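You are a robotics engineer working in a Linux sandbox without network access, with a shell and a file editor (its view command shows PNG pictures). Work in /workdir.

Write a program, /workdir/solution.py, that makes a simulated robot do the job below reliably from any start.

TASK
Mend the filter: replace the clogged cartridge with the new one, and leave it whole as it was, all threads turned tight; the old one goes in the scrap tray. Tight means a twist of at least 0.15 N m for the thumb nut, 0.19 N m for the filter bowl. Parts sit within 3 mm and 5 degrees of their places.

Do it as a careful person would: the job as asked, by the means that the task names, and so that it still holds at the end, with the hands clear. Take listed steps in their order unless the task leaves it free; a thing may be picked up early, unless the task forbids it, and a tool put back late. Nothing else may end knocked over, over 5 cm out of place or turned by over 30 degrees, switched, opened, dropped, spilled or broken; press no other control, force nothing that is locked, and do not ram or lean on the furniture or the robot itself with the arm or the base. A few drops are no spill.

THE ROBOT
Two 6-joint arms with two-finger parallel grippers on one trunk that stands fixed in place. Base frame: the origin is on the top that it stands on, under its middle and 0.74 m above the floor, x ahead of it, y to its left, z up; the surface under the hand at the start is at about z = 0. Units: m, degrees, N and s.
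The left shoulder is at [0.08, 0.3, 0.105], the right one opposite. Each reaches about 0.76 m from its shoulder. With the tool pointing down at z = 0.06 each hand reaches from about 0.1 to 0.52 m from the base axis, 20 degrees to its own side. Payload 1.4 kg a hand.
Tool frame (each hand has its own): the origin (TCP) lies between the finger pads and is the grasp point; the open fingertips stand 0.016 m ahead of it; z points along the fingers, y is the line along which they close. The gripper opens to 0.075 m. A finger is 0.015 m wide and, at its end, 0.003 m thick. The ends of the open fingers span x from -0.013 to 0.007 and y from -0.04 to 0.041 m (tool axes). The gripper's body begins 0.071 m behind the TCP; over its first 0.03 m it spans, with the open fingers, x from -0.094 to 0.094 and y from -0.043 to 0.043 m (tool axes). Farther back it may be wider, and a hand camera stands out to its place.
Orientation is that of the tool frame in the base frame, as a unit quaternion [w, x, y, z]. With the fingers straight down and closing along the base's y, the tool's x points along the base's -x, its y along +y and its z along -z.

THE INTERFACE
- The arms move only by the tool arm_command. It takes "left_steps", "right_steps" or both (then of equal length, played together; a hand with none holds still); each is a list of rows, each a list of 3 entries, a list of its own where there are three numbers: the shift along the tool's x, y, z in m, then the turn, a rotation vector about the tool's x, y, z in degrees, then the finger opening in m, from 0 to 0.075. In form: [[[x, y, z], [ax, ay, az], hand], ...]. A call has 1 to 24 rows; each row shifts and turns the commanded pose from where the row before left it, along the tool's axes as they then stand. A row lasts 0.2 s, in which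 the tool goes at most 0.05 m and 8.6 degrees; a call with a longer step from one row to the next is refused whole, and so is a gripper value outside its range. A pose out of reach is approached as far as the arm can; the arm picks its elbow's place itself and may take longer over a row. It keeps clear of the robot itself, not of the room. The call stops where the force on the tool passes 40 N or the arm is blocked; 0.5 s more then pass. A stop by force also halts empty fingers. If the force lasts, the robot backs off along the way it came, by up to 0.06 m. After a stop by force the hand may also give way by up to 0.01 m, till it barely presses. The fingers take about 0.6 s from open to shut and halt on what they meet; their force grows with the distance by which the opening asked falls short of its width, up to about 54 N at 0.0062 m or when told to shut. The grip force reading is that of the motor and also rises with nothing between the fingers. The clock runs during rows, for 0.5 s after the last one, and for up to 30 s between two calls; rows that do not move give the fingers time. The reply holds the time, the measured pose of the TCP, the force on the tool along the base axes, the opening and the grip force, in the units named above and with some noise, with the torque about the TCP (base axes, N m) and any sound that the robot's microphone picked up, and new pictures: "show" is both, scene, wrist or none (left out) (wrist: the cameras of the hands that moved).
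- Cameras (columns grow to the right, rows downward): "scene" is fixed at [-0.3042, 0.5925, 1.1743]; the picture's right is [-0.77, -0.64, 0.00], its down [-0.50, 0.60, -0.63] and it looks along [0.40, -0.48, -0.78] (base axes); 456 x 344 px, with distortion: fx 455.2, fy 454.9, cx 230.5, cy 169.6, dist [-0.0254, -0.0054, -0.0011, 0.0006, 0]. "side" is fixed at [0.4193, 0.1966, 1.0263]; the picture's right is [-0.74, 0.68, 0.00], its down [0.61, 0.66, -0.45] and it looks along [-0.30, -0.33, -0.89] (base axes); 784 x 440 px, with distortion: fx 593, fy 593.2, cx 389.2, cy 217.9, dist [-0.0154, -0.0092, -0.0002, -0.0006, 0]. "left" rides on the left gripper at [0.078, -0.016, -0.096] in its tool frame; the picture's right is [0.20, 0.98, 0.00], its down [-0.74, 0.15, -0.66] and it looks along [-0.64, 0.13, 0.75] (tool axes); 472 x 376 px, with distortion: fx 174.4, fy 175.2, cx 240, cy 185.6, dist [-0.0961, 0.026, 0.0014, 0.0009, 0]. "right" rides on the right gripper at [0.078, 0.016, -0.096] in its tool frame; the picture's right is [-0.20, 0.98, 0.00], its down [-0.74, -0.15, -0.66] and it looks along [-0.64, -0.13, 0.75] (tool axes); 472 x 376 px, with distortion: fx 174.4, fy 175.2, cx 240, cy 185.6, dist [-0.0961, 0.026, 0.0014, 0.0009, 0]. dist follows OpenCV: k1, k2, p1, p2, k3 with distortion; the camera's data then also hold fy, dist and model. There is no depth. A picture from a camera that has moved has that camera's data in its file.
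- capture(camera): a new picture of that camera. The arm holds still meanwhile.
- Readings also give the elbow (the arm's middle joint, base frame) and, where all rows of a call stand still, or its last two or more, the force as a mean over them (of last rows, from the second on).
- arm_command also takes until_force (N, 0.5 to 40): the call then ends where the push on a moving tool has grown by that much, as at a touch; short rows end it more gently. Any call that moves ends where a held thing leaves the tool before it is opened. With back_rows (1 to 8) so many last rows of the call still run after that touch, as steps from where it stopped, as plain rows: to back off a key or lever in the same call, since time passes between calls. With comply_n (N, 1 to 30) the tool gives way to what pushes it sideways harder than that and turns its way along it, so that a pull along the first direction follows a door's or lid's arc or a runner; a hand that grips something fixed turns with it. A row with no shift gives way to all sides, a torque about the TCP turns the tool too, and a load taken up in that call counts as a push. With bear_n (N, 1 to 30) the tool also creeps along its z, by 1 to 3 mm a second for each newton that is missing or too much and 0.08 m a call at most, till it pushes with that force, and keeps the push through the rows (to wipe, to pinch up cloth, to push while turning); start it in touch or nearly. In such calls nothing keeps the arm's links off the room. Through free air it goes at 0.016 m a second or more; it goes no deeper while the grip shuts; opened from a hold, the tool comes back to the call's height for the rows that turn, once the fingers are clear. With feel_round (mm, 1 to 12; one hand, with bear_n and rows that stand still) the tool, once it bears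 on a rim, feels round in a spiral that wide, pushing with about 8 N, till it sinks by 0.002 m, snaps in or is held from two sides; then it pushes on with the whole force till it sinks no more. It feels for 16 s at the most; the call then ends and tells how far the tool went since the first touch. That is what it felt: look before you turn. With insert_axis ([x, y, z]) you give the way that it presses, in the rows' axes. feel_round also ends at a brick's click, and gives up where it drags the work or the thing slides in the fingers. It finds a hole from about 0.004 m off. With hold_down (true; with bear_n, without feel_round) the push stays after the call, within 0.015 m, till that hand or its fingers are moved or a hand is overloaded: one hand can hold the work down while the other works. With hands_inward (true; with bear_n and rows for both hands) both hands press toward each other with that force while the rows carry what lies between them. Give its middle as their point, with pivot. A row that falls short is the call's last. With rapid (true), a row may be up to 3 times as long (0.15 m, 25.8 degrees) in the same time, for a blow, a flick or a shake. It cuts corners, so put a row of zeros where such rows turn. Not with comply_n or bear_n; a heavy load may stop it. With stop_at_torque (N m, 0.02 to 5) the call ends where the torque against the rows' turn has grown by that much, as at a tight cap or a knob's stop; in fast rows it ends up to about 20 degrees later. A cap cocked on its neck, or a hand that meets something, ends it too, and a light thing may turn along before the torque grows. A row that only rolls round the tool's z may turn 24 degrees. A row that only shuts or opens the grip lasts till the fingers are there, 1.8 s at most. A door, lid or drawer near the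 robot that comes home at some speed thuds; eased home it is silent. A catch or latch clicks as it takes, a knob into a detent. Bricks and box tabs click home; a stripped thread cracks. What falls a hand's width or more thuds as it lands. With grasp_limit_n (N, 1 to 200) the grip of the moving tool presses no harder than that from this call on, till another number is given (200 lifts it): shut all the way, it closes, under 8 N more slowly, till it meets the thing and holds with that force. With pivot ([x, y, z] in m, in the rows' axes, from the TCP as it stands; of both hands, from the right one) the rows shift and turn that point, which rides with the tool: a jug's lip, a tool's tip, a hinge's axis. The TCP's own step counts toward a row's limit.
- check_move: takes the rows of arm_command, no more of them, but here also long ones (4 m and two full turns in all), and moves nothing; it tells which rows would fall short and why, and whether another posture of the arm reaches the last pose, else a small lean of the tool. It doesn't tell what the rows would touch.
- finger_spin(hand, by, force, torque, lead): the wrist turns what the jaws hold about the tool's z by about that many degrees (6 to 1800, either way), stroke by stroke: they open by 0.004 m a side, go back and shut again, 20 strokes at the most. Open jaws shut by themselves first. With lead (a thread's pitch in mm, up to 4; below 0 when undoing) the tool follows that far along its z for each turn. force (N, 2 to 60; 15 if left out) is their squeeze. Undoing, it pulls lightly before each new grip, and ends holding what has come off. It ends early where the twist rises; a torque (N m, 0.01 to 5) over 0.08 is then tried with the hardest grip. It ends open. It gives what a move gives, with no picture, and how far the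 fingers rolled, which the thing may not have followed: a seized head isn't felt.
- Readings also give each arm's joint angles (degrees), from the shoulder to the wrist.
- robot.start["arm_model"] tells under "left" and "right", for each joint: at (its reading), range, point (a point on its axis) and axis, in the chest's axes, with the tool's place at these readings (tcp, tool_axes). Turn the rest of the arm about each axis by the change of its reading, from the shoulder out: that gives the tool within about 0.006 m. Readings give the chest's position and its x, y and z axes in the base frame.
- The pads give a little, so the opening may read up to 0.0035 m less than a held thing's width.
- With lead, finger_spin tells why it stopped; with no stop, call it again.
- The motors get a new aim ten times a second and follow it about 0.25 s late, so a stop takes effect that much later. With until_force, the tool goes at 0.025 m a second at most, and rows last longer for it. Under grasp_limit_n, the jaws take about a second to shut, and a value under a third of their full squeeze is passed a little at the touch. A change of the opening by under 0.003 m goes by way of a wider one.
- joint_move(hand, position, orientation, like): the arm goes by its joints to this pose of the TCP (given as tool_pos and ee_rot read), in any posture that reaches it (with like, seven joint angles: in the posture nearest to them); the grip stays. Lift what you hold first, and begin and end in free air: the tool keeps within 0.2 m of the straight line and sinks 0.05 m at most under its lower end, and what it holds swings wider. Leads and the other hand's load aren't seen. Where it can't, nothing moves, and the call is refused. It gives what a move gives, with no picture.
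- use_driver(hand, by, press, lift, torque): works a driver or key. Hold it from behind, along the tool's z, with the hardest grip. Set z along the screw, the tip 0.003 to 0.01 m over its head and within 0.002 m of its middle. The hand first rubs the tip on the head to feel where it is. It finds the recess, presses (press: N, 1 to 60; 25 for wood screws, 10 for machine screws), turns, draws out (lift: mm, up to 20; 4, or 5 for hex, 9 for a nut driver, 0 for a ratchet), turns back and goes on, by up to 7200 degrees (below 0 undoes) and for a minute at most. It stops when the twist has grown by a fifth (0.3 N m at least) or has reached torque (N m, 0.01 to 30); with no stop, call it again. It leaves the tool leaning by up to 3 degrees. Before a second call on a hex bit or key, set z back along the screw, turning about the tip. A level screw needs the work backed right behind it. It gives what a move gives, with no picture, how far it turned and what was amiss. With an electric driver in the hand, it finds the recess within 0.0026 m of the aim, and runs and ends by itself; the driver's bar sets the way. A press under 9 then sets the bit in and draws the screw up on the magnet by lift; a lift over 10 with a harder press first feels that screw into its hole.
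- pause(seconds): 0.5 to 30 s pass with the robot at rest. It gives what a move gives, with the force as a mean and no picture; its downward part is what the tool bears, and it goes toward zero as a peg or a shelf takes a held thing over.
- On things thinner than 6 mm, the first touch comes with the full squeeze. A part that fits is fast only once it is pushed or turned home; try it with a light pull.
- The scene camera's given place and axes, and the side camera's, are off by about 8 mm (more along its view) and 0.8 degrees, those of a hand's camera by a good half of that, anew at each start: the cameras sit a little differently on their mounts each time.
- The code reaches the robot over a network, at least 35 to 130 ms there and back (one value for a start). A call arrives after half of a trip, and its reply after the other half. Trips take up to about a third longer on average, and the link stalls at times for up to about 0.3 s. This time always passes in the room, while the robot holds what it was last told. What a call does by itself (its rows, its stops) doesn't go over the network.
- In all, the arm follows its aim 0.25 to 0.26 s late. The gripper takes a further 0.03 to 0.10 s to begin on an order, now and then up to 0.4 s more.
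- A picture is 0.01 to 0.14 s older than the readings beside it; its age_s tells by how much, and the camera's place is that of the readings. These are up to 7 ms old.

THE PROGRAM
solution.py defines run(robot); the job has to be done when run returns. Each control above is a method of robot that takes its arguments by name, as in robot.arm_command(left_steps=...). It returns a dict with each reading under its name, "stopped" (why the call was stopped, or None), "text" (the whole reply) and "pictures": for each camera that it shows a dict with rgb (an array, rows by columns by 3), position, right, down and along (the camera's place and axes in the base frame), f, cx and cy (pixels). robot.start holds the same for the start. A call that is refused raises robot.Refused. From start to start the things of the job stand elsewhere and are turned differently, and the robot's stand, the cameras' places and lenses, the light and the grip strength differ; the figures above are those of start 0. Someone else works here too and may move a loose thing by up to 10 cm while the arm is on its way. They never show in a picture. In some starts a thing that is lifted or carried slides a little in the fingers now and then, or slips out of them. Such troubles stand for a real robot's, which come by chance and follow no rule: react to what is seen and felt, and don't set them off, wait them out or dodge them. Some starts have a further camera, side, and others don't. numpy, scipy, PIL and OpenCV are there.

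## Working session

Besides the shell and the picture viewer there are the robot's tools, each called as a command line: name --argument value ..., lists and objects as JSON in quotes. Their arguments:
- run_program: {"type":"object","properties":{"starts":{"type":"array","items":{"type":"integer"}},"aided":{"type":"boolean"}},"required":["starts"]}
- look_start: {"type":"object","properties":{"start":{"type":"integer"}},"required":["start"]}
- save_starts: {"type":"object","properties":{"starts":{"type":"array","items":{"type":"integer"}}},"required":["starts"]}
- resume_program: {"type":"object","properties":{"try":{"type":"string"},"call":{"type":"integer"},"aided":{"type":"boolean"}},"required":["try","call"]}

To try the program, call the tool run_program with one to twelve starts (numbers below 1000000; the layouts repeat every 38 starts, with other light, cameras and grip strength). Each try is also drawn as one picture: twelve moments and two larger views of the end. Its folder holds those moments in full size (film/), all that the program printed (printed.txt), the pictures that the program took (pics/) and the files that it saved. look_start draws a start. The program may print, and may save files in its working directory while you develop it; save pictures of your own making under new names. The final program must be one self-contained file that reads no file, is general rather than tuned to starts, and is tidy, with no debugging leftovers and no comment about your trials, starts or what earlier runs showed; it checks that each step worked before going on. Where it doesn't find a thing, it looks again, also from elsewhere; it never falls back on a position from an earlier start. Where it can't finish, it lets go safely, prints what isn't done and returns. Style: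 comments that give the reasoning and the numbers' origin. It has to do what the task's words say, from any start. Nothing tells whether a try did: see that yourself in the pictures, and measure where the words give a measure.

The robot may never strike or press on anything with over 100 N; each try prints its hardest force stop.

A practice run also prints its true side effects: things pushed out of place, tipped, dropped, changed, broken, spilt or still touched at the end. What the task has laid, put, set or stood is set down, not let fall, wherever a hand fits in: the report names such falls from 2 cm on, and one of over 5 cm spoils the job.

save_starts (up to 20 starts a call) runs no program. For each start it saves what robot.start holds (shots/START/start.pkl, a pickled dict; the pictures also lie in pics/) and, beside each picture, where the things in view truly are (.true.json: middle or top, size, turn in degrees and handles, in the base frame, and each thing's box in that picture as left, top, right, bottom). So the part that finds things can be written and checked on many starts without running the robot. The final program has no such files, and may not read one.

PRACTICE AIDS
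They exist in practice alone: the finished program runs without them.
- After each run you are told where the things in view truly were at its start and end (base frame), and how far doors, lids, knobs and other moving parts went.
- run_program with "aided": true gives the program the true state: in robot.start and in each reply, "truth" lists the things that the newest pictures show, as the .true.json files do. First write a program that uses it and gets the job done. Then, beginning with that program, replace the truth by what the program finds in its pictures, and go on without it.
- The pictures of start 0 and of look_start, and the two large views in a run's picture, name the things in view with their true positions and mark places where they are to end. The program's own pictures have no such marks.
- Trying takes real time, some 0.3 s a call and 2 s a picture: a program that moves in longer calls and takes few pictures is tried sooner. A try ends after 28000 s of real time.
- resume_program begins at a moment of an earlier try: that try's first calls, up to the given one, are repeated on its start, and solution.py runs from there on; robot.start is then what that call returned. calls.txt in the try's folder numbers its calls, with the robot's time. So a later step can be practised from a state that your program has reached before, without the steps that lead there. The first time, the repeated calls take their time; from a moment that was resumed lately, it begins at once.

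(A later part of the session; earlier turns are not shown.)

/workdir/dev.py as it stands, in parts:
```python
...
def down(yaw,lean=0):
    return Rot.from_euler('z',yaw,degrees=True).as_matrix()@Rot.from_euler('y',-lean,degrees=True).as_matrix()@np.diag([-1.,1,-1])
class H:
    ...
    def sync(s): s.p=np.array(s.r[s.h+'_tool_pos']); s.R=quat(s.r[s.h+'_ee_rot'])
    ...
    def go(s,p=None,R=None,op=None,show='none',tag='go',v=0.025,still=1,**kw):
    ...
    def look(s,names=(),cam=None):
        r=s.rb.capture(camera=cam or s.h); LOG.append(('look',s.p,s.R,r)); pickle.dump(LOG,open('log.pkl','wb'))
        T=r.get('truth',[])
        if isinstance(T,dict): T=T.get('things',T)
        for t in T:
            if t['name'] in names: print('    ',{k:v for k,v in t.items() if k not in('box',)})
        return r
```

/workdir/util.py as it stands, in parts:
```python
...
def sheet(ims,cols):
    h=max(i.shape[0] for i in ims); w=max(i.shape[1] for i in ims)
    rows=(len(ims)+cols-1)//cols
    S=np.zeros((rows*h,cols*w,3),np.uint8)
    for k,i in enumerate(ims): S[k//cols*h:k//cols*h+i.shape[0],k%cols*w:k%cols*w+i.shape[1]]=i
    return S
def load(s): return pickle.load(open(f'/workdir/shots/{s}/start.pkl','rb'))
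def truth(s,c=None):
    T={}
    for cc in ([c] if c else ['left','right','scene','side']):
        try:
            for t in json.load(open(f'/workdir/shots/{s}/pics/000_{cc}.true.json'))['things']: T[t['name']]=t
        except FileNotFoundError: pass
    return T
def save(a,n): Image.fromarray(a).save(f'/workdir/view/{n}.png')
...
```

```bash
cd /workdir && cat vis0.py && cat dims.py && cat fing.py && cat solution.py
```

```text
import numpy as np, cv2
from scipy.spatial.transform import Rotation as Rot
def pose(R=np.eye(3),p=(0,0,0)):
    T=np.eye(4);T[:3,:3]=R;T[:3,3]=p;return T
def twist(x): return pose(Rot.from_rotvec(x[3:6]).as_matrix(),x[:3])
def apply(T,P): return P@T[:3,:3].T+T[:3,3]
inv=np.linalg.inv
class View:
    def __init__(s,c):
        s.c=c;s.rgb=c['rgb'];f=s.rgb.astype(np.float32)
        s.T=pose(Rot.from_matrix(np.array([c['right'],c['down'],c['along']]).T).as_matrix(),c['position'])
        r,g,b=f[...,0],f[...,1],f[...,2]
        s.ch={'red':r,'warm':r-b,'rg':r-g,'gray':f.mean(2)}
    def px(s,P):
        c=s.c;z=np.maximum(P[...,2],1e-4);x=P[...,0]/z;y=P[...,1]/z
        k1,k2,p1,p2,k3=c['dist'];r2=x*x+y*y;k=1+r2*(k1+r2*(k2+r2*k3))
        return np.stack([c['f']*(x*k+2*p1*x*y+p2*(r2+2*x*x))+c['cx'],c['fy']*(y*k+p1*(r2+2*y*y)+2*p2*x*y)+c['cy']],-1)
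    def ray(s,uv):
        c=s.c;K=np.array([[c['f'],0,c['cx']],[0,c['fy'],c['cy']],[0,0,1]])
        n=cv2.undistortPointsIter(np.array(uv,float).reshape(-1,1,2),K,np.array(c['dist']),None,None,(3,30,1e-9)).reshape(-1,2)
        return np.c_[n,np.ones(len(n))]
    def edges(s,ch,uv,n,reach):
        t=np.arange(-reach-1.5,reach+1.51,0.5);tan=n[:,::-1]*[1,-1]
        G=(uv[:,None,None]+t[None,:,None,None]*n[:,None,None]+np.array([-1,0,1])[None,None,:,None]*tan[:,None,None]).astype(np.float32).reshape(len(uv),-1,2)
        p=cv2.remap(ch,G[...,0],G[...,1],cv2.INTER_CUBIC,borderMode=cv2.BORDER_REPLICATE).reshape(len(uv),-1,3).mean(2)
        d=(p[:,:-4]+p[:,1:-3]*1.5-p[:,3:-1]*1.5-p[:,4:])/2.5;t=t[2:-2]
        peak=(d[:,1:-1]>=d[:,:-2])&(d[:,1:-1]>=d[:,2:])
        k=np.argmax(d[:,1:-1]*peak*np.exp(-.5*(t[1:-1]/reach)**2),1)+1;i=np.arange(len(uv))
        a,b,c=d[i,k-1],d[i,k],d[i,k+1]
        return t[k]+.25*(a-c)/np.minimum(a-2*b+c,-1e-6),b*peak[i,k-1]
def ring(r,z,n=48):
    a=np.arange(n)*2*np.pi/n;return np.c_[r*np.cos(a),r*np.sin(a),np.full(n,z)]
def cyl(r,z0,z1,n=48): return np.r_[ring(r,z0,n),ring(r,z1,n)]
def box(a,b,z0,z1): return np.array([[i*a,j*b,z] for i in(-1,1) for j in(-1,1) for z in(z0,z1)])
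def hull(P):
    return cv2.convexHull((P[:,:2]/np.maximum(P[:,2:],1e-3)).astype(np.float32),returnPoints=False,clockwise=False)[:,0]
def rim(v,P,step=2.0):
    h=hull(P);i,j=h,np.roll(h,-1);uv=v.px(P)
    L=np.minimum(np.linalg.norm(uv[j]-uv[i],axis=1),600);c=np.r_[0,np.cumsum(L)]
    s=np.arange(step/2,c[-1],step);k=np.searchsorted(c,s)-1
    return i[k],j[k],((s-c[k])/L[k])[:,None]
def paint(v,mask,P,grow=2):
    i,j,t=rim(v,P,3.);uv=v.px(P[i]*(1-t)+P[j]*t)
    if len(uv)<3: return
    q=np.int32(np.clip(uv,-2000,2000)*16)
    cv2.fillPoly(mask,[q],1,shift=4);cv2.polylines(mask,[q],True,1,2*grow,shift=4)
def measure(v,pieces,T,reach,mask):
    mask=mask.copy();out=[]
    for m,(P,ch,sign) in enumerate(pieces):
        C=apply(T,P)
        if ch:
            i,j,t=rim(v,C);Q=C[i]*(1-t)+C[j]*t;uv=v.px(Q)
            tan=v.px(Q+(C[j]-C[i])*.01)-uv;n=tan[:,::-1]*[1,-1];n/=np.linalg.norm(n,axis=1,keepdims=True)+1e-12
            ok=(uv[:,0]>3)&(uv[:,1]>3)&(uv[:,0]<mask.shape[1]-4)&(uv[:,1]<mask.shape[0]-4)
            ok[ok]=mask[np.int32(uv[ok,1]+.5),np.int32(uv[ok,0]+.5)]==0
            if ok.any():
                d,g=v.edges(v.ch[ch]*sign,uv[ok],n[ok],reach)
                out.append(dict(m=m,i=i[ok],j=j[ok],t=t[ok],uv=uv[ok]+n[ok]*d[:,None],n=n[ok],g=g))
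        paint(v,mask,C)
    return out
def resid(v,pieces,T,M):
    return np.concatenate([((v.px(apply(T,pieces[o['m']][0][o['i']]*(1-o['t'])+pieces[o['m']][0][o['j']]*o['t']))-o['uv'])*o['n']).sum(1) for o in M])
def fit(v,pieces,place,sig,mask,reaches=(8,5,3,2,2)):
    x=np.zeros(len(sig))
    for reach in reaches:
        M=measure(v,pieces,place(x),reach,mask);g=np.concatenate([o['g'] for o in M]);w0=np.clip((g-3)/10,0,1)
        for it in range(4):
            r=resid(v,pieces,place(x),M)
            J=np.array([(resid(v,pieces,place(x+e*1e-5),M)-r)/1e-5 for e in np.eye(len(x))]).T
            w=w0/(1+(r/(reach*(.5 if it==0 else .25)))**2)
            H=J.T@(J*w[:,None])+np.diag(1/sig**2)
            x=x-np.linalg.solve(H,J.T@(w*r)+x/sig**2)
    return x,M,r,w0,H
from util import *; from vis0 import *
import glob
np.set_printoptions(suppress=True,linewidth=200,precision=2)
D0=dict(pl=85,pw=55,pt=6,su=78,sv=48,sr=4,sz=7,bu=38,bv=33,br=5,bz=42,tz=24,tr=6,tu=68,hr=9.3,hu=48,cr=15,nr=13.2,kr=27.5,kz=54)
def model(D,state):
    d={k:x/1000 for k,x in D.items()};P=[]
    if state=='bowl': P+=[(cyl(.026,.05,.126),None,0),(cyl(d['kr'],.042,d['kz']),'gray',-1)]
    if state=='nut': P+=[(cyl(d['nr'],.096,.110),'rg',1)]
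    if state in('nut','cart'): P+=[(cyl(.003,.09,.108),None,0),(cyl(d['cr'],.052,.096),'gray',-1)]
    if state=='bare': P+=[(cyl(.0045,.05,.108),None,0)]
    if state=='busy': P+=[(cyl(.018,.05,.125),None,0)]
    a=np.radians([0,22.5,45,67.5,90]);S=np.array([[np.cos(e)*np.cos(f),np.cos(e)*np.sin(f),np.sin(e)] for e in a for f in a])*d['br']
    B=np.concatenate([(S+[d['bu']-d['br'],d['bv']-d['br'],(d['bz']-d['pt'])/2-d['br']])*[i,j,k] for i in(-1,1) for j in(-1,1) for k in(-1,1)])+[0,0,(d['bz']+d['pt'])/2]
    fit_=lambda s:[(cyl(d['hr'],s*d['bu'],s*d['hu'],6)[:,[2,0,1]]+[0,0,d['tz']],'warm',1),(cyl(d['tr'],s*d['hu'],s*d['tu'],24)[:,[2,0,1]]+[0,0,d['tz']],'warm',1)]
    P+=[(B,'warm',1)]+fit_(1)+fit_(-1)
    P+=[(cyl(d['sr'],d['pt'],d['sz'],24)+[i*d['su'],j*d['sv'],0],'warm',1) for i in(-1,1) for j in(-1,1)]
    P+=[(box(d['pl'],d['pw'],0,d['pt']),'red',-1)]
    return P
def fmask(v,held=0):
    g=cv2.GaussianBlur(v.rgb.astype(np.float32),(0,0),1)
    m=((g.max(2)<75)&(g[...,2]-g[...,0]<8)).astype(np.uint8);m[:150]=0
    m=cv2.morphologyEx(m,cv2.MORPH_OPEN,np.ones((3,3)))
    n,l=cv2.connectedComponents(m);m=(l==l[350,250]).astype(np.uint8)
    return cv2.dilate(m,np.ones((7,7)))
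F=pose(Rot.from_euler('z',-90,degrees=True).as_matrix(),(0.27,-0.1,0))
def pics(run): return [l[3] for l in pickle.load(open(f'runs/{run}/log.pkl','rb')) if l[3].get('pictures')]
a=pics('003_start0');b=pics('007_start0');c=pics('008_start0')
S=[(a[i],'bowl') for i in (1,2,3,4,5,6,7,8,9,12,13,14)]+[(b[8],'nut'),(b[9],'nut')]+[(c[i],'cart') for i in(-15,-14,-13)]+[(c[i],'bare') for i in(-5,-4,-3,-2,-1)]+[(c[-22],'busy'),(c[-23],'busy')]
def draw(v,M,r=None,z=3):
    im=cv2.resize(v.rgb,None,fx=z,fy=z,interpolation=cv2.INTER_CUBIC)
    uv=np.concatenate([o['uv'] for o in M]);n=np.concatenate([o['n'] for o in M])
    for p,q,e in zip(uv,n,r):
        cv2.circle(im,tuple(np.int32((p+q*e+.5)*z-.5)),1,(0,255,0) if abs(e)<.5 else (255,0,255),-1)
    return im
if __name__=='__main__':
    V=[View(r['pictures']['right']) for r,s in S];K=[fmask(v) for v in V]
    T=[inv(v.T)@pose(p=(0.004,0.004,0))@F for v in V]
    D=dict(D0);free=[k for k in D if k not in('pl','bz')]
    for outer in range(8):
        A=np.zeros((len(free),)*2);g=np.zeros(len(free));ims=[];rs=[]
        for k,v in enumerate(V):
            pc=model(D,S[k][1]);T0=T[k]
            x,M,r,w0,H=fit(v,pc,lambda x:T0@twist(x),np.array([.01]*3+[.05]*3),K[k],(8,5,3,2,2) if outer==0 else (3,2) if outer<3 else (2,))
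            T[k]=T0@twist(x);r=resid(v,pc,T[k],M);w=w0/(1+(r/(.5 if outer>2 else 1))**2)
            J=np.array([(resid(v,pc,T[k]@twist(e*1e-5),M)-r)/1e-5 for e in np.eye(6)]).T
            Jd=np.array([(resid(v,model({**D,q:D[q]+.01},S[k][1]),T[k],M)-r)/.01 for q in free]).T
            Jd=Jd-J@np.linalg.solve(J.T@(J*w[:,None]),J.T@(Jd*w[:,None]))
            A+=Jd.T@(Jd*w[:,None]);g+=Jd.T@(w*r);rs.append(np.median(abs(r)))
            if outer==7: ims.append(draw(v,M,r,2)[:440,260:700])
        dx=-np.linalg.solve(A+np.eye(len(free))*1,g)
        for q,e in zip(free,dx): D[q]+=e
        print({k:round(float(x),2) for k,x in D.items()},np.mean(rs))
    print(np.array(rs));save(sheet(ims[::2],4),'w')
    pickle.dump((D,T),open('dims.pkl','wb'))
    for k,v in enumerate(V):
        C=F@inv(T[k]);E=C@inv(v.T);tcp=apply(v.T,np.array([0,0,.1245]))
        print(k,S[k][1],tcp*1000,'dp',(apply(E,tcp)-tcp)*1000,'rot',np.degrees(Rot.from_matrix(E[:3,:3]).as_rotvec()))
from util import *; from vis0 import *; from dev import quat
from scipy.optimize import least_squares
np.set_printoptions(suppress=True,linewidth=200,precision=2)
D=[load(s) for s in range(38)]
X={}
for h in ('left','right'):
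    Ts=[inv(pose(quat(d[h+'_ee_rot']),d[h+'_tool_pos']))@View(d['pictures'][h]).T for d in D]
    X[h]=pose(Rot.from_matrix([t[:3,:3] for t in Ts]).mean().as_matrix(),np.mean([t[:3,3] for t in Ts],0))
    print(h,X[h][:3,3]*1000,np.std([t[:3,3] for t in Ts],0)*1000); print(np.round(X[h][:3,:3].T*100,2))
L=pickle.load(open('runs/003_start0/log.pkl','rb'))
v=View(L[5][3]['pictures']['right']);Xr=X['right']
def tri(a,b,s):
    A=Xr[:3,:3]@v.ray(a)[0];B=Xr[:3,:3]@v.ray(b)[0]
    t=np.linalg.lstsq(np.c_[A,-B],np.array([0,s*(.0749-.0304)/2,0]),rcond=None)[0]
    return (Xr[:3,3]+A*t[0])*1000
def ony(a,y):
    A=Xr[:3,:3]@v.ray(a)[0];return (Xr[:3,3]+A*(y/1000-Xr[1,3])/A[1])*1000
def onz(a,z):
    A=Xr[:3,:3]@v.ray(a)[0];return (Xr[:3,3]+A*(z/1000-Xr[2,3])/A[2])*1000
if __name__=='__main__':
  for a,b,s in [((191,168.5),(217.5,164.5),-1),((197,177),(222.5,173),-1),((176,189.5),(205.5,188),-1),((136.5,238),(170,235),-1),((127,254),(163,249),-1),((115,280),(153.5,279),-1),((374.5,223),(324.5,229.5),1),((384,238),(330,245),1),((336,244),(282,252),1),((355,284),(322,275),1)]: print(a,tri(a,b,s))
  for a,y in [((191,168.5),-37.5),((197,177),-37.5),((204,262),-37.5),((288,152),37.5),((310,275),37.5),((336,244),37.5)]: print(a,ony(a,y))
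import sys; sys.path.insert(0,'/workdir')
from dev import *
def tr(r,n):
    return [t for t in r['truth'] if t['name']==n][0]
def run(robot):
    a=H(robot,'right')
    a.op=0.045; a.R=down(-46); a.p=np.array([0.272,-0.098,0.113])
    for i in range(16):
        a.go(op=0,still=3)
        a.go(p=a.p+[0,0,0.0002],R=down(44),still=0); a.go(p=a.p+[0,0,0.0002],R=down(134))
        r=a.look(['thumb nut']); t=tr(r,'thumb nut')
        if t['tilt']>0: break
        a.go(op=0.045,still=3)
        a.go(R=down(44),still=0); a.go(R=down(-46))
    a.go(p=a.p+[0,0,0.02]); a.look(['thumb nut'])
    a.go(p=[0.272,-0.098,0.15]); a.look(['thumb nut'])
    a.go(p=[0.15,-0.12,0.15],R=down(64)); a.look(['thumb nut'])
    a.go(p=[0.15,-0.12,0.03]); a.look(['thumb nut'])
    a.go(p=[0.15,-0.12,0.005],until_force=4,v=0.003); a.sync(); a.look(['thumb nut'])
    a.go(op=0.05,still=3)
    a.go(p=[0.15,-0.12,0.06]); a.look(['thumb nut'])
    a.go(p=[0.15,-0.12,0.15]); a.look(['thumb nut'])
    a.go(p=[0.272,-0.098,0.15],R=down(44));a.look()
    a.go(p=[0.272,-0.098,0.12]);a.look()
    a.go(p=[0.272,-0.098,0.085]);a.look()
    a.go(op=0,still=3,grasp_limit_n=15);a.look(['clogged cartridge'])
    a.go(p=[0.272,-0.098,0.12],v=0.01);a.look(['clogged cartridge'])
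    a.go(p=[0.272,-0.098,0.15],v=0.01);a.look(['clogged cartridge'])
    a.go(p=[0.159,0.061,0.15],R=down(74,5));a.look(['clogged cartridge'])
    a.go(p=[0.159,0.061,0.05],R=down(74));a.look(['clogged cartridge'])
    a.go(p=[0.159,0.061,0.025],until_force=4,v=0.003); a.sync(); a.look(['clogged cartridge'])
    a.go(op=0.05,still=3)
    a.go(p=[0.159,0.061,0.15],R=down(74,5));a.look(['clogged cartridge'])
    a.go(p=[0.272,-0.098,0.15],R=down(44),op=0.075);a.look()
    a.go(p=[0.272,-0.098,0.11]);a.look()
    a.go(p=[0.272,-0.098,0.08]);a.look()
    a.go(p=[0.272,-0.098,0.06]);a.look()
    a.go(R=down(-20));a.look()
    a.go(p=[0.272,-0.098,0.15],R=down(44))
```

```bash
cd /workdir && ls runs runs/008_start0 && cat runs/008_start0/printed.txt | cut -c1-260 | tail -60 && tail -8 runs/008_start0/calls.txt
```

```text
runs:
003_start0
004_start0
005_start0
006_start0
007_start0
008_start0

runs/008_start0:
calls.txt
film
film.png
log.pkl
pics
printed.txt
solution.py
go t 305.3 p [0.27, -0.0962, 0.1134] err [-2.   1.8 -0.8] [ 0.7  0.5 -0.3] q7 -81.5 F [-1.3, 0.7, -0.9] T [0.06, 0.02, -0.04] op 0.0445 0.0  
go t 308.5 p [0.2711, -0.0976, 0.1136] err [-0.9  0.4 -0.6] [-0.1 -0.1  0.2] q7 -0.3 F [-3.2, -2.9, -2.1] T [0.03, -0.05, 0.01] op 0.0445 0.1  
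go t 311.9 p [0.273, -0.0982, 0.1125] err [ 1.  -0.2 -1.7] [-0.2  0.2  0.4] q7 80.7 F [0.9, 2.0, 0.8] T [-0.03, 0.01, 0.02] op 0.0445 0.1  
go t 314.1 p [0.2728, -0.0982, 0.1129] err [ 0.8 -0.2 -1.3] [-0.1  0.  -0.2] q7 81.2 F [0.7, -0.4, -0.5] T [0.11, -0.16, 0.01] op 0.0255 26.0  
go t 317.4 p [0.2733, -0.0944, 0.1136] err [ 1.3  3.6 -0.8] [ 0.9 -0.6 -1.1] q7 0.8 F [0.1, 0.8, 1.8] T [-0.01, -0.12, -0.09] op 0.0255 26.0  
go t 320.8 p [0.2714, -0.0926, 0.1162] err [-0.6  5.4  1.6] [ 1.7  0.5 -0.7] q7 -81.3 F [2.0, 6.9, 4.3] T [-0.28, 0.14, -0.04] op 0.0255 25.8  
     {'name': 'thumb nut', 'centre': [0.27, -0.1, 0.108], 'size': [0.027, 0.027, 0.014], 'yaw': 89.0, 'tilt': 0, 'foot_top_z': [0.101, 0.115]}
go t 322.5 p [0.272, -0.0958, 0.115] err [0.  2.2 0.4] [ 1.   0.3 -0.4] q7 -81.7 F [0.8, -0.2, 0.2] T [0.06, 0.03, 0.0] op 0.0445 0.0  
go t 325.8 p [0.2712, -0.0982, 0.1133] err [-0.8 -0.2 -1.3] [0.1 0.  0.2] q7 -0.5 F [-3.5, -4.4, -2.3] T [-0.01, 0.0, 0.05] op 0.0445 0.0  
go t 329.2 p [0.2728, -0.0985, 0.1136] err [ 0.8 -0.5 -1. ] [-0.   0.3  0.2] q7 80.7 F [0.7, 0.6, -0.5] T [0.02, -0.02, 0.0] op 0.0445 0.0  
go t 331.4 p [0.2729, -0.0986, 0.1139] err [ 0.9 -0.6 -0.7] [ 0.2 -0.1 -0.2] q7 80.9 F [-0.9, -1.6, 0.0] T [0.09, -0.13, 0.0] op 0.0255 26.4  
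go t 334.6 p [0.2736, -0.0949, 0.1146] err [ 1.6  3.1 -0.2] [ 1.2 -0.4 -1.4] q7 0.8 F [-3.8, -2.9, -0.6] T [-0.08, -0.22, -0.11] op 0.0255 26.8  
go t 338.1 p [0.2711, -0.0926, 0.1172] err [-0.9  5.4  2.2] [ 1.9  0.4 -0.5] q7 -81.4 F [0.7, 2.7, 3.4] T [-0.01, 0.1, -0.07] op 0.0255 26.0  
     {'name': 'thumb nut', 'centre': [0.27, -0.1, 0.109], 'size': [0.027, 0.027, 0.014], 'yaw': -92.0, 'tilt': 0, 'foot_top_z': [0.102, 0.116]}
go t 339.8 p [0.2717, -0.0938, 0.1168] err [-0.3  4.2  1.8] [ 1.5  0.2 -0.5] q7 -81.4 F [0.1, 0.7, 1.5] T [0.08, 0.03, -0.04] op 0.0445 0.1  
go t 343.0 p [0.2728, -0.0986, 0.1139] err [ 0.8 -0.6 -1.1] [ 0.3 -0.1 -0.1] q7 -0.4 F [1.4, 2.2, 1.4] T [-0.09, 0.05, 0.08] op 0.0445 0.1  
go t 346.5 p [0.2728, -0.0976, 0.1133] err [ 0.8  0.4 -1.7] [-0.1  0.2 -0. ] q7 81.1 F [2.1, 0.2, 0.4] T [0.0, -0.01, 0.04] op 0.0445 0.0  
go t 348.7 p [0.2725, -0.0978, 0.1136] err [ 0.5  0.2 -1.4] [ 0.1 -0.  -0.1] q7 81.1 F [0.7, 0.8, 1.6] T [-0.01, -0.03, 0.0] op 0.0255 26.1  
go t 351.9 p [0.2719, -0.0951, 0.1149] err [-0.1  2.9 -0.3] [ 1.2  0.1 -0.7] q7 0.2 F [-3.7, -1.9, 0.2] T [0.01, -0.08, -0.08] op 0.0255 26.3  
go t 355.3 p [0.2715, -0.0932, 0.1173] err [-0.5  4.8  1.9] [ 1.5  0.2 -0.7] q7 -81.2 F [-1.1, 0.8, 2.2] T [0.06, 0.0, -0.04] op 0.0255 26.2  
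     {'name': 'thumb nut', 'centre': [0.27, -0.1, 0.11], 'size': [0.027, 0.027, 0.014], 'yaw': 88.0, 'tilt': 4, 'foot_top_z': [0.101, 0.118]}
go t 356.5 p [0.2713, -0.0963, 0.1324] err [-0.7  1.7 -3. ] [ 0.5  0.4 -0.4] q7 -81.5 F [-1.7, -1.4, -0.8] T [0.04, 0.06, -0.02] op 0.0255 26.1  
     {'name': 'thumb nut', 'centre': [0.27, -0.103, 0.125], 'size': [0.027, 0.027, 0.014], 'yaw': 88.0, 'tilt': 4, 'foot_top_z': [0.117, 0.133]}
go t 357.6 p [0.2713, -0.0964, 0.1481] err [-0.7  1.6 -1.9] [ 0.5  0.4 -0.4] q7 -81.5 F [-0.3, -0.9, -2.2] T [0.08, 0.03, 0.0] op 0.0255 26.3  
     {'name': 'thumb nut', 'centre': [0.27, -0.103, 0.14], 'size': [0.027, 0.027, 0.014], 'yaw': 88.0, 'tilt': 4, 'foot_top_z': [0.132, 0.148]}
go t 360.8 p [0.1515, -0.1193, 0.1476] err [ 1.5  0.7 -2.4] [ 0.1  0.1 -0.2] q7 -0.5 F [-0.7, -3.4, -2.2] T [-0.03, 0.0, 0.03] op 0.0255 26.1  
     {'name': 'thumb nut', 'centre': [0.149, -0.128, 0.141], 'size': [0.027, 0.027, 0.014], 'yaw': 18.0, 'tilt': 2, 'foot_top_z': [0.134, 0.149]}
go t 362.7 p [0.1499, -0.1201, 0.0287] err [-0.1 -0.1 -1.3] [ 0.3  0.  -0.4] q7 -0.2 F [0.6, -0.1, 0.9] T [-0.04, 0.02, -0.04] op 0.0255 26.0  
     {'name': 'thumb nut', 'centre': [0.149, -0.129, 0.023], 'size': [0.027, 0.027, 0.014], 'yaw': 18.0, 'tilt': 2, 'foot_top_z': [0.015, 0.03]}
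go t 364.7 p [0.1502, -0.1202, 0.0185] err [ 0.2 -0.2 13.5] [ 0.1  0.1 -0.4] q7 -0.3 F [1.0, 0.8, -0.4] T [-0.01, 0.02, -0.06] op 0.0255 26.2 stopped in row 6 (right hand): the force on the tool changed by as much as was asked; the commanded pose now lies on t
     {'name': 'thumb nut', 'centre': [0.149, -0.129, 0.012], 'size': [0.027, 0.027, 0.014], 'yaw': 18.0, 'tilt': 2, 'foot_top_z': [0.005, 0.02]}
go t 366.4 p [0.1443, -0.1172, 0.0193] err [-5.9  3.   0.8] [ 1.1  1.9 -0.1] q7 -0.1 F [-1.4, 0.4, 2.6] T [0.03, -0.06, 0.03] op 0.0502 0.0  
go t 367.6 p [0.1484, -0.1187, 0.0594] err [-1.6  1.3 -0.6] [0.1 0.9 0. ] q7 -0.3 F [-0.1, 0.1, -0.4] T [0.06, 0.02, 0.0] op 0.0505 0.1  
     {'name': 'thumb nut', 'centre': [0.149, -0.129, 0.007], 'size': [0.027, 0.027, 0.014], 'yaw': 18.0, 'tilt': 0, 'foot_top_z': [0.0, 0.014]}
go t 369.4 p [0.1492, -0.1185, 0.1471] err [-0.8  1.5 -2.9] [0.  0.8 0.2] q7 -0.5 F [1.2, -0.3, -1.6] T [0.06, 0.09, 0.07] op 0.0505 0.2  
     {'name': 'thumb nut', 'centre': [0.149, -0.129, 0.007], 'size': [0.027, 0.027, 0.014], 'yaw': 18.0, 'tilt': 0, 'foot_top_z': [0.0, 0.014]}
go t 371.3 p [0.2719, -0.0992, 0.1486] err [-0.1 -1.2 -1.4] [ 0.3 -0.   0.4] q7 -0.9 F [-1.5, -0.8, -1.1] T [0.01, -0.03, 0.0] op 0.0505 0.0  
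go t 372.7 p [0.2719, -0.0983, 0.1199] err [-0.1 -0.3 -0.1] [-0.   0.1  0.4] q7 -0.7 F [0.7, 1.5, 0.8] T [-0.01, 0.04, 0.02] op 0.0505 0.0  
go t 374.1 p [0.272, -0.0968, 0.0868] err [0.  1.2 1.8] [ 0.1 -0.1  0.3] q7 -0.5 F [-0.1, -0.4, 0.5] T [-0.05, 0.02, 0.01] op 0.0505 0.0  
go t 377.0 p [0.271, -0.0963, 0.0854] err [-1.   1.7  0.4] [ 0.1 -0.1  0.2] q7 -0.3 F [0.0, 0.5, 0.5] T [0.03, 0.05, 0.01] op 0.0289 12.1  
     {'name': 'clogged cartridge', 'centre': [0.27, -0.101, 0.074], 'size': [0.03, 0.03, 0.044], 'yaw': -92.0, 'tilt': 0, 'foot_top_z': [0.052, 0.096]}
go t 378.8 p [0.2719, -0.096, 0.1172] err [-0.1  2.  -2.8] [-0.   0.1  0.2] q7 -0.4 F [-0.9, -0.7, -1.5] T [0.11, -0.04, -0.03] op 0.0289 11.6  
     {'name': 'clogged cartridge', 'centre': [0.271, -0.1, 0.106], 'size': [0.03, 0.03, 0.044], 'yaw': -92.0, 'tilt': 1, 'foot_top_z': [0.084, 0.128]}
go t 380.3 p [0.272, -0.0965, 0.1476] err [ 0.   1.5 -2.4] [ 0.1 -0.1  0.2] q7 -0.5 F [-0.6, -0.1, -1.2] T [0.06, 0.01, -0.02] op 0.0289 11.8  
     {'name': 'clogged cartridge', 'centre': [0.271, -0.1, 0.136], 'size': [0.03, 0.03, 0.044], 'yaw': -92.0, 'tilt': 1, 'foot_top_z': [0.114, 0.158]}
go t 382.9 p [0.1588, 0.0614, 0.1488] err [-0.2  0.4 -1.2] [ 0.5  0.1 -0. ] q7 0.6 F [2.4, 2.7, 0.3] T [0.06, 0.05, 0.05] op 0.0289 11.9  
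     {'name': 'clogged cartridge', 'centre': [0.16, 0.054, 0.134], 'size': [0.03, 0.03, 0.044], 'yaw': -62.0, 'tilt': 5, 'foot_top_z': [0.11, 0.157]}
go t 384.6 p [0.1585, 0.0618, 0.0506] err [-0.5  0.8  0.6] [ 0.1  0.1 -0.1] q7 0.7 F [0.0, -0.4, 0.5] T [-0.05, 0.01, -0.03] op 0.0289 12.1  
     {'name': 'clogged cartridge', 'centre': [0.16, 0.053, 0.036], 'size': [0.03, 0.03, 0.044], 'yaw': -62.0, 'tilt': 1, 'foot_top_z': [0.014, 0.058]}
go t 385.9 p [0.1588, 0.0609, 0.049] err [-0.2 -0.1 24. ] [-0.2  0.  -0.1] q7 0.7 F [-1.0, -3.9, -1.5] T [0.03, 0.0, -0.04] op 0.0289 12.0 stopped in row 2 (right hand): the force on the tool changed by as much as was asked; the commanded pose now lies on the 
     {'name': 'clogged cartridge', 'centre': [0.16, 0.053, 0.034], 'size': [0.03, 0.03, 0.044], 'yaw': -62.0, 'tilt': 1, 'foot_top_z': [0.012, 0.057]}
go t 387.6 p [0.1586, 0.0613, 0.0491] err [-0.2  0.4  0.1] [ 0.2  0.1 -0. ] q7 0.7 F [-0.6, -1.3, -0.3] T [0.01, 0.0, 0.0] op 0.0498 0.1  
go t 389.5 p [0.1601, 0.0613, 0.1505] err [1.1 0.3 0.5] [-0.  -0.   0.3] q7 0.3 F [0.0, -2.2, -2.1] T [0.08, -0.01, 0.0] op 0.0498 0.1  
     {'name': 'clogged cartridge', 'centre': [0.16, 0.053, 0.026], 'size': [0.03, 0.03, 0.044], 'yaw': -62.0, 'tilt': 0, 'foot_top_z': [0.004, 0.048]}
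go t 392.1 p [0.2719, -0.0961, 0.1515] err [-0.1  1.9  1.5] [0.  0.  0.3] q7 -0.3 F [0.1, 0.0, -0.1] T [0.02, -0.03, 0.0] op 0.0749 0.1  
go t 393.4 p [0.2708, -0.097, 0.111] err [-1.2  1.   1. ] [-0.4  0.3  0.3] q7 -0.3 F [2.7, 2.8, 2.7] T [-0.04, 0.08, 0.05] op 0.0749 0.0  
go t 394.8 p [0.2716, -0.0965, 0.0845] err [-0.4  1.5  4.5] [ 0.2 -0.2  0.2] q7 -0.3 F [-1.0, 0.1, 0.6] T [-0.03, 0.04, -0.01] op 0.0749 0.1  
go t 395.9 p [0.2724, -0.0962, 0.0626] err [0.4 1.8 2.6] [ 0.2 -0.2  0.2] q7 -0.3 F [2.3, 4.2, 0.9] T [-0.1, 0.07, 0.01] op 0.0749 0.0  
go t 398.9 p [0.2727, -0.0972, 0.0601] err [0.7 0.8 0.1] [-0.2  0.2  0.5] q7 56.1 F [0.7, 0.0, 0.5] T [0.01, -0.01, 0.05] op 0.0749 0.0  
go t 401.9 p [0.2739, -0.096, 0.1517] err [1.9 2.  1.7] [ 0.2 -0.2 -0.1] q7 -0.2 F [-1.5, -1.0, -2.3] T [0.02, -0.02, -0.01] op 0.0749 0.1  
202 393.5 s capture
203 394.8 s arm_command
204 394.9 s capture
205 395.9 s arm_command
206 396.1 s capture
207 398.9 s arm_command
208 399.0 s capture
209 401.9 s arm_command
```

```bash
cd /workdir && python -c "
from util import *
d=load(0)
save(sheet([cv2.resize(d['pictures'][c]['rgb'],None,fx=1.0,fy=1.0) for c in ('scene','side','left','right')],2),'w')
"
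```

```text
(no output)
```

View /workdir/view/w.png

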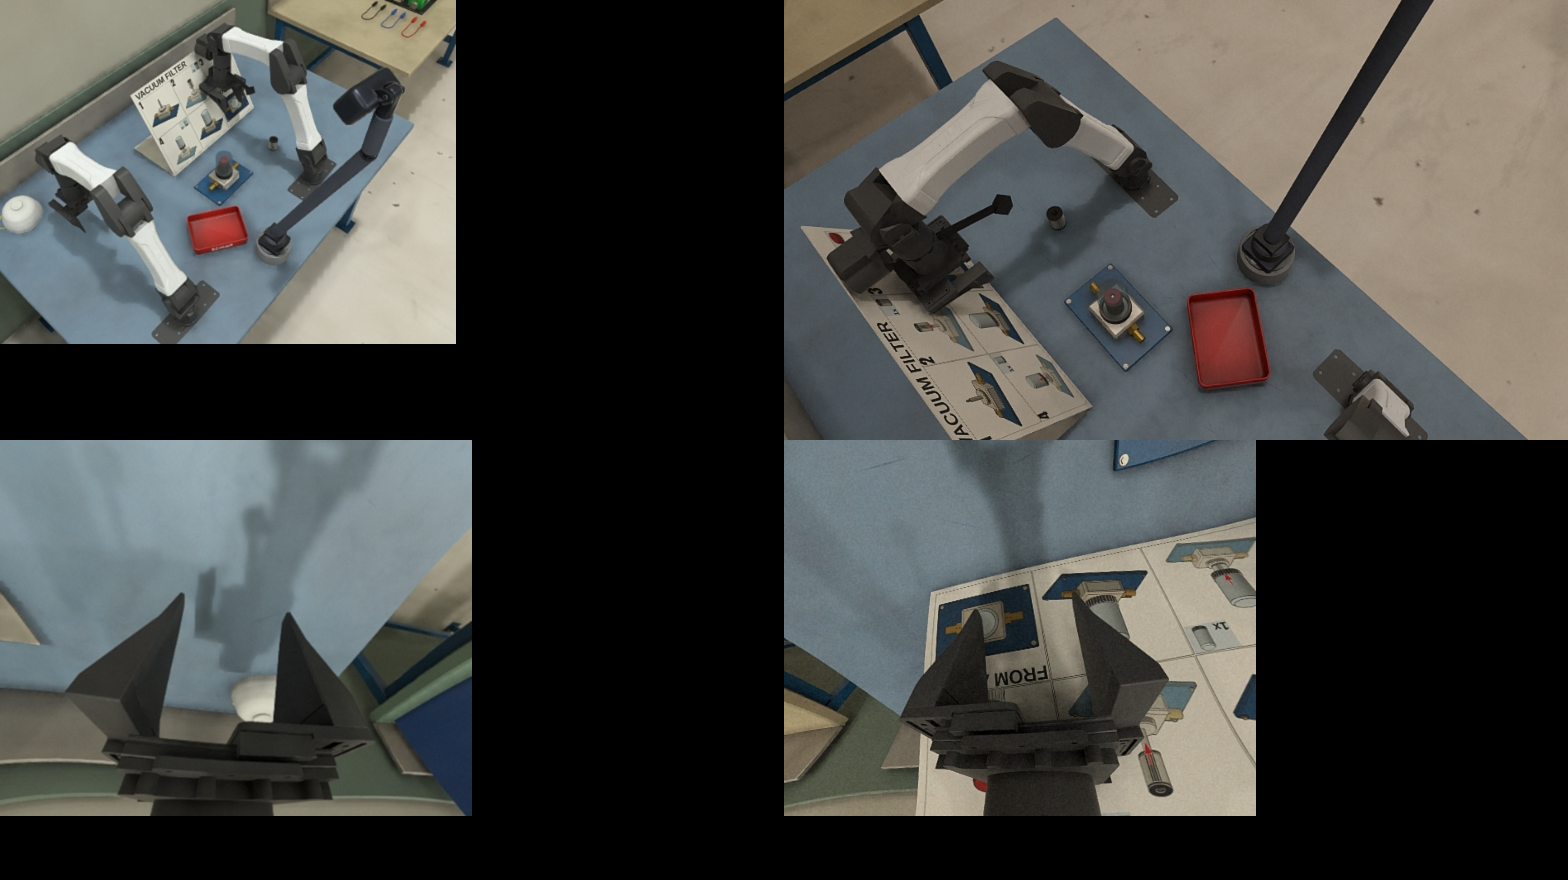

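```bash
cd /workdir && python -c "
from util import *
print(truth(0)['cartridge'])"
cat > solution.py <<'E'
import sys; sys.path.insert(0,'/workdir')
from dev import *
def tr(r,n):
    return [t for t in r['truth'] if t['name']==n][0]
def run(robot):
    a=H(robot,'right')
    a.op=0.075; a.R=down(44); a.p=np.array([0.274,-0.096,0.15])
    import json
    c=np.array([t for t in json.load(open('/workdir/shots/0/pics/000_side.true.json'))['things'] if t['name']=='cartridge'][0]['centre'])
    yaw=np.degrees(np.arctan2(c[1]+.3,c[0]-.06))
    a.go(p=[c[0],c[1]+0.007,0.14],R=down(yaw)); a.look(['cartridge'])
    a.go(p=[c[0],c[1]+0.007,0.07]); a.look(['cartridge'])
    a.go(p=[c[0],c[1]+0.007,0.036]); a.look(['cartridge'])
    a.go(op=0,still=3,grasp_limit_n=15);a.look(['cartridge'])
    a.go(p=[c[0],c[1]+0.007,0.155]); a.look(['cartridge'])
    a.go(p=[0.272,-0.096,0.155],R=down(44)); r=a.look(['cartridge'])
    for i in range(2):
        d=np.array([0.27,-0.1])-tr(r,'cartridge')['centre'][:2]
        a.go(p=a.p+[d[0],d[1],-0.003]); r=a.look(['cartridge'])
    for i in range(6):
        a.go(p=a.p-[0,0,0.01],v=0.004); r=a.look(['cartridge'])
    a.go(bear_n=3,still=6); r=a.look(['cartridge']); a.sync()
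    a.go(op=0.05,still=3); a.look(['cartridge'])
    a.go(p=[0.272,-0.096,0.15]); a.look(['cartridge'])
    a.go(p=[0.15,-0.121,0.14],R=down(64)); a.look(['thumb nut'])
    a.go(p=[0.15,-0.121,0.06]); a.look(['thumb nut'])
    a.go(p=[0.15,-0.121,0.019]); a.look(['thumb nut'])
    a.go(op=0,still=3,grasp_limit_n=30);a.look(['thumb nut'])
    a.go(p=[0.15,-0.121,0.14]); a.look(['thumb nut'])
    a.go(p=[0.272,-0.096,0.14],R=down(134)); r=a.look(['thumb nut'])
    for i in range(2):
        d=np.array([0.27,-0.1])-tr(r,'thumb nut')['centre'][:2]
        a.go(p=a.p+[d[0],d[1],-0.004]); r=a.look(['thumb nut'])
E
```

```text
{'name': 'cartridge', 'centre': [0.235, -0.317, 0.022], 'size': [0.03, 0.03, 0.044], 'yaw': 94.0, 'tilt': 0, 'foot_top_z': [0.0, 0.044], 'box': [262, 205, 282, 230]}
```

resume_program --try "008_start0" --call 209 --aided true

```text
start 0: the program ran to its end; ended at 450 s after 50 calls; force stops 0; side effects: vf nut is still touched; picture: runs/009_start0/film.png
truly, at the start (base frame, m): cartridge middle [0.235, -0.317, 0.022], turned 94.0 degrees; thumb nut middle [0.27, -0.1, 0.103], turned -90.0 degrees; filter bowl middle [0.27, -0.1, 0.084], turned -90.0 degrees; clogged cartridge middle [0.27, -0.1, 0.074], turned -90.0 degrees; scrap top [0.159, 0.061, 0.004], turned -125.0 degrees; leaflet middle [0.499, -0.218, 0.133], turned -90.0 degrees; dust mask middle [0.65, 0.4, 0.032], turned -70.0 degrees; scrap tray middle [0.159, 0.061, 0.018], turned -125.0 degrees
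truly, at the end (base frame, m): cartridge middle [0.269, -0.1, 0.074], turned 148.0 degrees; thumb nut middle [0.271, -0.1, 0.115], turned 88.0 degrees; filter bowl middle [0.197, -0.222, 0.042], turned -86.0 degrees; clogged cartridge middle [0.16, 0.053, 0.026], turned -62.0 degrees; scrap top [0.159, 0.061, 0.004], turned -125.0 degrees; scrap tray middle [0.159, 0.061, 0.018], turned -125.0 degrees; leaflet middle [0.499, -0.218, 0.133], turned -90.0 degrees; dust mask middle [0.65, 0.4, 0.032], turned -70.0 degrees
1] q7 0.0 F [0.0, 0.8, -0.6] T [0.05, -0.01, 0.0] op 0.0498 0.0  
     {'name': 'cartridge', 'centre': [0.269, -0.1, 0.074], 'size': [0.03, 0.03, 0.044], 'yaw': 148.0, 'tilt': 0, 'foot_top_z': [0.052, 0.096]}
go t 436.4 p [0.1495, -0.1219, 0.1338] err [-0.5 -0.9 -6.2] [-0.4  0.4  0. ] q7 -0.7 F [0.7, 0.3, 0.0] T [-0.01, 0.04, 0.0] op 0.0498 0.1  
     {'name': 'thumb nut', 'centre': [0.149, -0.129, 0.007], 'size': [0.027, 0.027, 0.014], 'yaw': 18.0, 'tilt': 0, 'foot_top_z': [0.0, 0.014]}
go t 438.1 p [0.148, -0.1222, 0.0552] err [-2.  -1.2 -4.8] [0.  0.2 0. ] q7 -0.4 F [0.0, -0.6, 1.1] T [0.04, 0.0, 0.0] op 0.0498 0.0  
     {'name': 'thumb nut', 'centre': [0.149, -0.129, 0.007], 'size': [0.027, 0.027, 0.014], 'yaw': 18.0, 'tilt': 0, 'foot_top_z': [0.0, 0.014]}
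go t 439.5 p [0.1472, -0.1214, 0.0181] err [-2.8 -0.4 -0.9] [-0.   0.3  0. ] q7 -0.2 F [-1.0, 1.4, 5.7] T [0.01, -0.26, 0.0] op 0.0498 0.0  
     {'name': 'thumb nut', 'centre': [0.149, -0.129, 0.007], 'size': [0.027, 0.027, 0.014], 'yaw': 18.0, 'tilt': 0, 'foot_top_z': [0.0, 0.014]}
go t 442.0 p [0.1495, -0.1222, 0.018] err [-0.5 -1.2 -1. ] [-0.2 -0.3  0.2] q7 -0.5 F [-0.9, -1.5, 3.1] T [0.02, -0.06, -0.01] op 0.0255 32.0  
     {'name': 'thumb nut', 'centre': [0.15, -0.129, 0.007], 'size': [0.027, 0.027, 0.014], 'yaw': 18.0, 'tilt': 0, 'foot_top_z': [0.0, 0.014]}
go t 444.0 p [0.1508, -0.1231, 0.1309] err [ 0.8 -2.1 -9.1] [-0.9  0.1  0.2] q7 -0.9 F [-0.4, 0.0, -3.2] T [0.05, -0.09, 0.0] op 0.0255 31.3  
     {'name': 'thumb nut', 'centre': [0.15, -0.129, 0.119], 'size': [0.027, 0.027, 0.014], 'yaw': 18.0, 'tilt': 1, 'foot_top_z': [0.112, 0.127]}
go t 447.2 p [0.2702, -0.0958, 0.1336] err [-1.8  0.2 -6.4] [-0.1  0.4 -0.2] q7 -81.3 F [-4.4, -3.4, -3.6] T [0.06, -0.04, -0.08] op 0.0255 32.4  
     {'name': 'thumb nut', 'centre': [0.267, -0.1, 0.121], 'size': [0.027, 0.027, 0.014], 'yaw': 88.0, 'tilt': 3, 'foot_top_z': [0.114, 0.129]}
go t 448.4 p [0.2737, -0.0957, 0.1318] err [-1.3  0.3 -4.2] [-0.   0.3 -0.2] q7 -81.7 F [-0.4, 0.0, 0.5] T [0.02, -0.02, -0.05] op 0.0255 31.7  
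     {'name': 'thumb nut', 'centre': [0.27, -0.101, 0.119], 'size': [0.027, 0.027, 0.014], 'yaw': 88.0, 'tilt': 3, 'foot_top_z': [0.111, 0.127]}
go t 449.5 p [0.2741, -0.0947, 0.1274] err [-0.9  0.3 -4.6] [ 0.1  0.2 -0.1] q7 -81.7 F [0.3, 0.2, 0.6] T [-0.04, 0.02, 0.01] op 0.0255 31.9  
     {'name': 'thumb nut', 'centre': [0.271, -0.1, 0.115], 'size': [0.027, 0.027, 0.014], 'yaw': 88.0, 'tilt': 3, 'foot_top_z': [0.107, 0.123]}
```

```bash
cd /workdir && cut -c1-230 runs/009_start0/printed.txt | head -34; ls -la --time-style=full-iso runs/009_start0/pics | head -5;  ls -la --time-style=full-iso runs/009_start0/pics | tail -3; python -c "
from util import *
L=pickle.load(open('runs/009_start0/log.pkl','rb'))
P=[l[3]['pictures']['right']['rgb'] for l in L if l[3].get('pictures')]
print(len(P))
save(sheet([cv2.resize(P[i][60:300,120:360],None,fx=1.6,fy=1.6,interpolation=cv2.INTER_CUBIC) for i in (2,3,4,7,8,10,14,15,19,20,22,24)],4),'w')
"
```

```text
go t 404.5 p [0.2335, -0.3103, 0.1401] err [-1.5 -0.3  0.1] [-0.1  0.   0.4] q7 1.4 F [2.7, 0.6, 1.5] T [0.0, -0.06, -0.02] op 0.0749 0.1  
     {'name': 'cartridge', 'centre': [0.235, -0.317, 0.022], 'size': [0.03, 0.03, 0.044], 'yaw': 94.0, 'tilt': 0, 'foot_top_z': [0.0, 0.044]}
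go t 406.0 p [0.2354, -0.312, 0.0731] err [ 0.4 -2.   3.1] [-0.  -0.2  0.3] q7 1.1 F [0.1, 0.8, 0.8] T [-0.04, 0.01, -0.03] op 0.0749 0.1  
     {'name': 'cartridge', 'centre': [0.235, -0.317, 0.022], 'size': [0.03, 0.03, 0.044], 'yaw': 94.0, 'tilt': 0, 'foot_top_z': [0.0, 0.044]}
go t 407.4 p [0.2352, -0.3119, 0.039] err [ 0.2 -1.9  3. ] [-0.  -0.1  0.3] q7 1.2 F [1.9, 0.1, 0.9] T [-0.02, 0.08, 0.03] op 0.0749 0.1  
     {'name': 'cartridge', 'centre': [0.235, -0.317, 0.022], 'size': [0.03, 0.03, 0.044], 'yaw': 94.0, 'tilt': 0, 'foot_top_z': [0.0, 0.044]}
go t 411.9 p [0.2344, -0.3109, 0.0378] err [-0.6 -0.9  1.8] [0.4 0.2 0.2] q7 1.2 F [-0.5, 0.0, 0.2] T [0.02, -0.03, -0.01] op 0.0289 10.9  
     {'name': 'cartridge', 'centre': [0.236, -0.309, 0.022], 'size': [0.03, 0.03, 0.044], 'yaw': 99.0, 'tilt': 1, 'foot_top_z': [0.0, 0.045]}
go t 413.8 p [0.2358, -0.3115, 0.1542] err [ 0.8 -1.5 -0.8] [-0.  -0.2  0.4] q7 1.2 F [0.7, -1.3, -0.2] T [0.01, 0.01, 0.05] op 0.0289 11.3  
     {'name': 'cartridge', 'centre': [0.236, -0.31, 0.139], 'size': [0.03, 0.03, 0.044], 'yaw': 99.0, 'tilt': 1, 'foot_top_z': [0.116, 0.161]}
go t 416.6 p [0.272, -0.0985, 0.1568] err [ 0.  -2.5  1.8] [ 0.3 -0.2 -0.2] q7 -0.3 F [0.8, 2.5, 0.1] T [0.06, -0.08, -0.07] op 0.0289 11.0  
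     {'name': 'cartridge', 'centre': [0.271, -0.101, 0.14], 'size': [0.03, 0.03, 0.044], 'yaw': 148.0, 'tilt': 0, 'foot_top_z': [0.118, 0.162]}
go t 417.7 p [0.2714, -0.0966, 0.1563] err [ 0.4 -1.6  4.3] [ 0.4 -0.3  0. ] q7 -0.1 F [0.8, 0.1, 2.4] T [-0.05, 0.01, 0.04] op 0.0289 11.5  
     {'name': 'cartridge', 'centre': [0.271, -0.101, 0.14], 'size': [0.03, 0.03, 0.044], 'yaw': 148.0, 'tilt': 0, 'foot_top_z': [0.118, 0.162]}
go t 418.8 p [0.2695, -0.0971, 0.1517] err [-0.5 -3.1  2.7] [0.  0.  0.2] q7 -0.1 F [0.8, 0.4, 0.1] T [-0.01, 0.04, -0.03] op 0.0289 11.1  
     {'name': 'cartridge', 'centre': [0.269, -0.101, 0.135], 'size': [0.03, 0.03, 0.044], 'yaw': 148.0, 'tilt': 0, 'foot_top_z': [0.113, 0.157]}
go t 420.4 p [0.2701, -0.096, 0.1426] err [ 0.1 -2.   3.6] [0.  0.  0.2] q7 0.0 F [0.1, 0.3, 1.2] T [-0.03, 0.0, -0.01] op 0.0289 11.0  
     {'name': 'cartridge', 'centre': [0.269, -0.101, 0.126], 'size': [0.03, 0.03, 0.044], 'yaw': 148.0, 'tilt': 0, 'foot_top_z': [0.104, 0.148]}
go t 421.9 p [0.2694, -0.0953, 0.1316] err [-0.6 -1.3  2.6] [-0.   0.1  0.2] q7 0.1 F [-0.3, 1.3, 0.4] T [-0.04, 0.05, 0.01] op 0.0289 11.1  
     {'name': 'cartridge', 'centre': [0.269, -0.1, 0.115], 'size': [0.03, 0.03, 0.044], 'yaw': 148.0, 'tilt': 0, 'foot_top_z': [0.093, 0.137]}
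go t 423.5 p [0.2697, -0.0949, 0.1217] err [-0.3 -0.9  2.7] [ 0.  -0.1  0.2] q7 0.2 F [0.4, 0.9, 1.5] T [-0.02, 0.04, 0.07] op 0.0289 11.5  
     {'name': 'cartridge', 'centre': [0.269, -0.1, 0.105], 'size': [0.03, 0.03, 0.044], 'yaw': 148.0, 'tilt': 0, 'foot_top_z': [0.083, 0.127]}
go t 425.0 p [0.2697, -0.0948, 0.1115] err [-0.3 -0.8  2.5] [ 0.  -0.1  0.2] q7 0.2 F [-3.5, -4.1, -1.7] T [-0.07, 0.05, 0.04] op 0.0289 11.0  
     {'name': 'cartridge', 'centre': [0.269, -0.1, 0.095], 'size': [0.03, 0.03, 0.044], 'yaw': 148.0, 'tilt': 0, 'foot_top_z': [0.073, 0.117]}
go t 426.6 p [0.2702, -0.0958, 0.1027] err [ 0.2 -1.8  3.7] [ 0.1 -0.2  0. ] q7 0.1 F [0.3, 0.2, 1.0] T [-0.04, 0.03, 0.02] op 0.0289 11.3  
     {'name': 'cartridge', 'centre': [0.269, -0.1, 0.086], 'size': [0.03, 0.03, 0.044], 'yaw': 148.0, 'tilt': 0, 'foot_top_z': [0.064, 0.108]}
go t 428.1 p [0.2694, -0.0955, 0.0935] err [-0.6 -1.5  4.5] [ 0.1 -0.3  0.2] q7 0.2 F [-0.1, 1.2, 0.4] T [-0.05, -0.01, 0.02] op 0.0289 11.3  
     {'name': 'cartridge', 'centre': [0.269, -0.1, 0.077], 'size': [0.03, 0.03, 0.044], 'yaw': 148.0, 'tilt': 0, 'foot_top_z': [0.055, 0.099]}
go t 430.3 p [0.2695, -0.0953, 0.0903] err [-0.5 -1.3  1.3] [ 0.3 -0.4  0.2] q7 0.2 F [1.1, 1.2, 4.6] T [-0.07, 0.05, 0.02] op 0.0289 10.9  
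     {'name': 'cartridge', 'centre': [0.269, -0.1, 0.074], 'size': [0.03, 0.03, 0.044], 'yaw': 148.0, 'tilt': 0, 'foot_top_z': [0.052, 0.096]}
go t 432.9 p [0.2695, -0.0963, 0.0908] err [ 0.  -1.   0.5] [-0.3  0.  -0.1] q7 0.2 F [0.4, -0.7, 0.0] T [0.02, 0.02, -0.01] op 0.0498 0.0  
     {'name': 'cartridge', 'centre': [0.269, -0.1, 0.074], 'size': [0.03, 0.03, 0.044], 'yaw': 148.0, 'tilt': 0, 'foot_top_z': [0.052, 0.096]}
go t 434.4 p [0.2717, -0.0955, 0.143] err [-0.3  0.5 -7. ] [-0.1 -0.1 -0.1] q7 0.0 F [0.0, 0.8, -0.6] T [0.05, -0.01, 0.0] op 0.0498 0.0  
     {'name': 'cartridge', 'centre': [0.269, -0.1, 0.074], 'size': [0.03, 0.03, 0.044], 'yaw': 148.0, 'tilt': 0, 'foot_top_z': [0.052, 0.096]}
total 7328
drwxr-xr-x 2 agent agent   4096 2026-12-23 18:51:15.037491123 +0000 .
drwxr-xr-x 4 agent agent   4096 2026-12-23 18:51:46.861414498 +0000 ..
-rw-r--r-- 1 agent agent    276 1970-01-01 00:00:00.000000000 +0000 256_right.json
-rw-r--r-- 1 agent agent 287551 1970-01-01 00:00:00.000000000 +0000 256_right.png
-rw-r--r-- 1 agent agent 298540 1970-01-01 00:00:00.000000000 +0000 304_right.png
-rw-r--r-- 1 agent agent    278 1970-01-01 00:00:00.000000000 +0000 306_right.json
-rw-r--r-- 1 agent agent 295961 1970-01-01 00:00:00.000000000 +0000 306_right.png
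25
```

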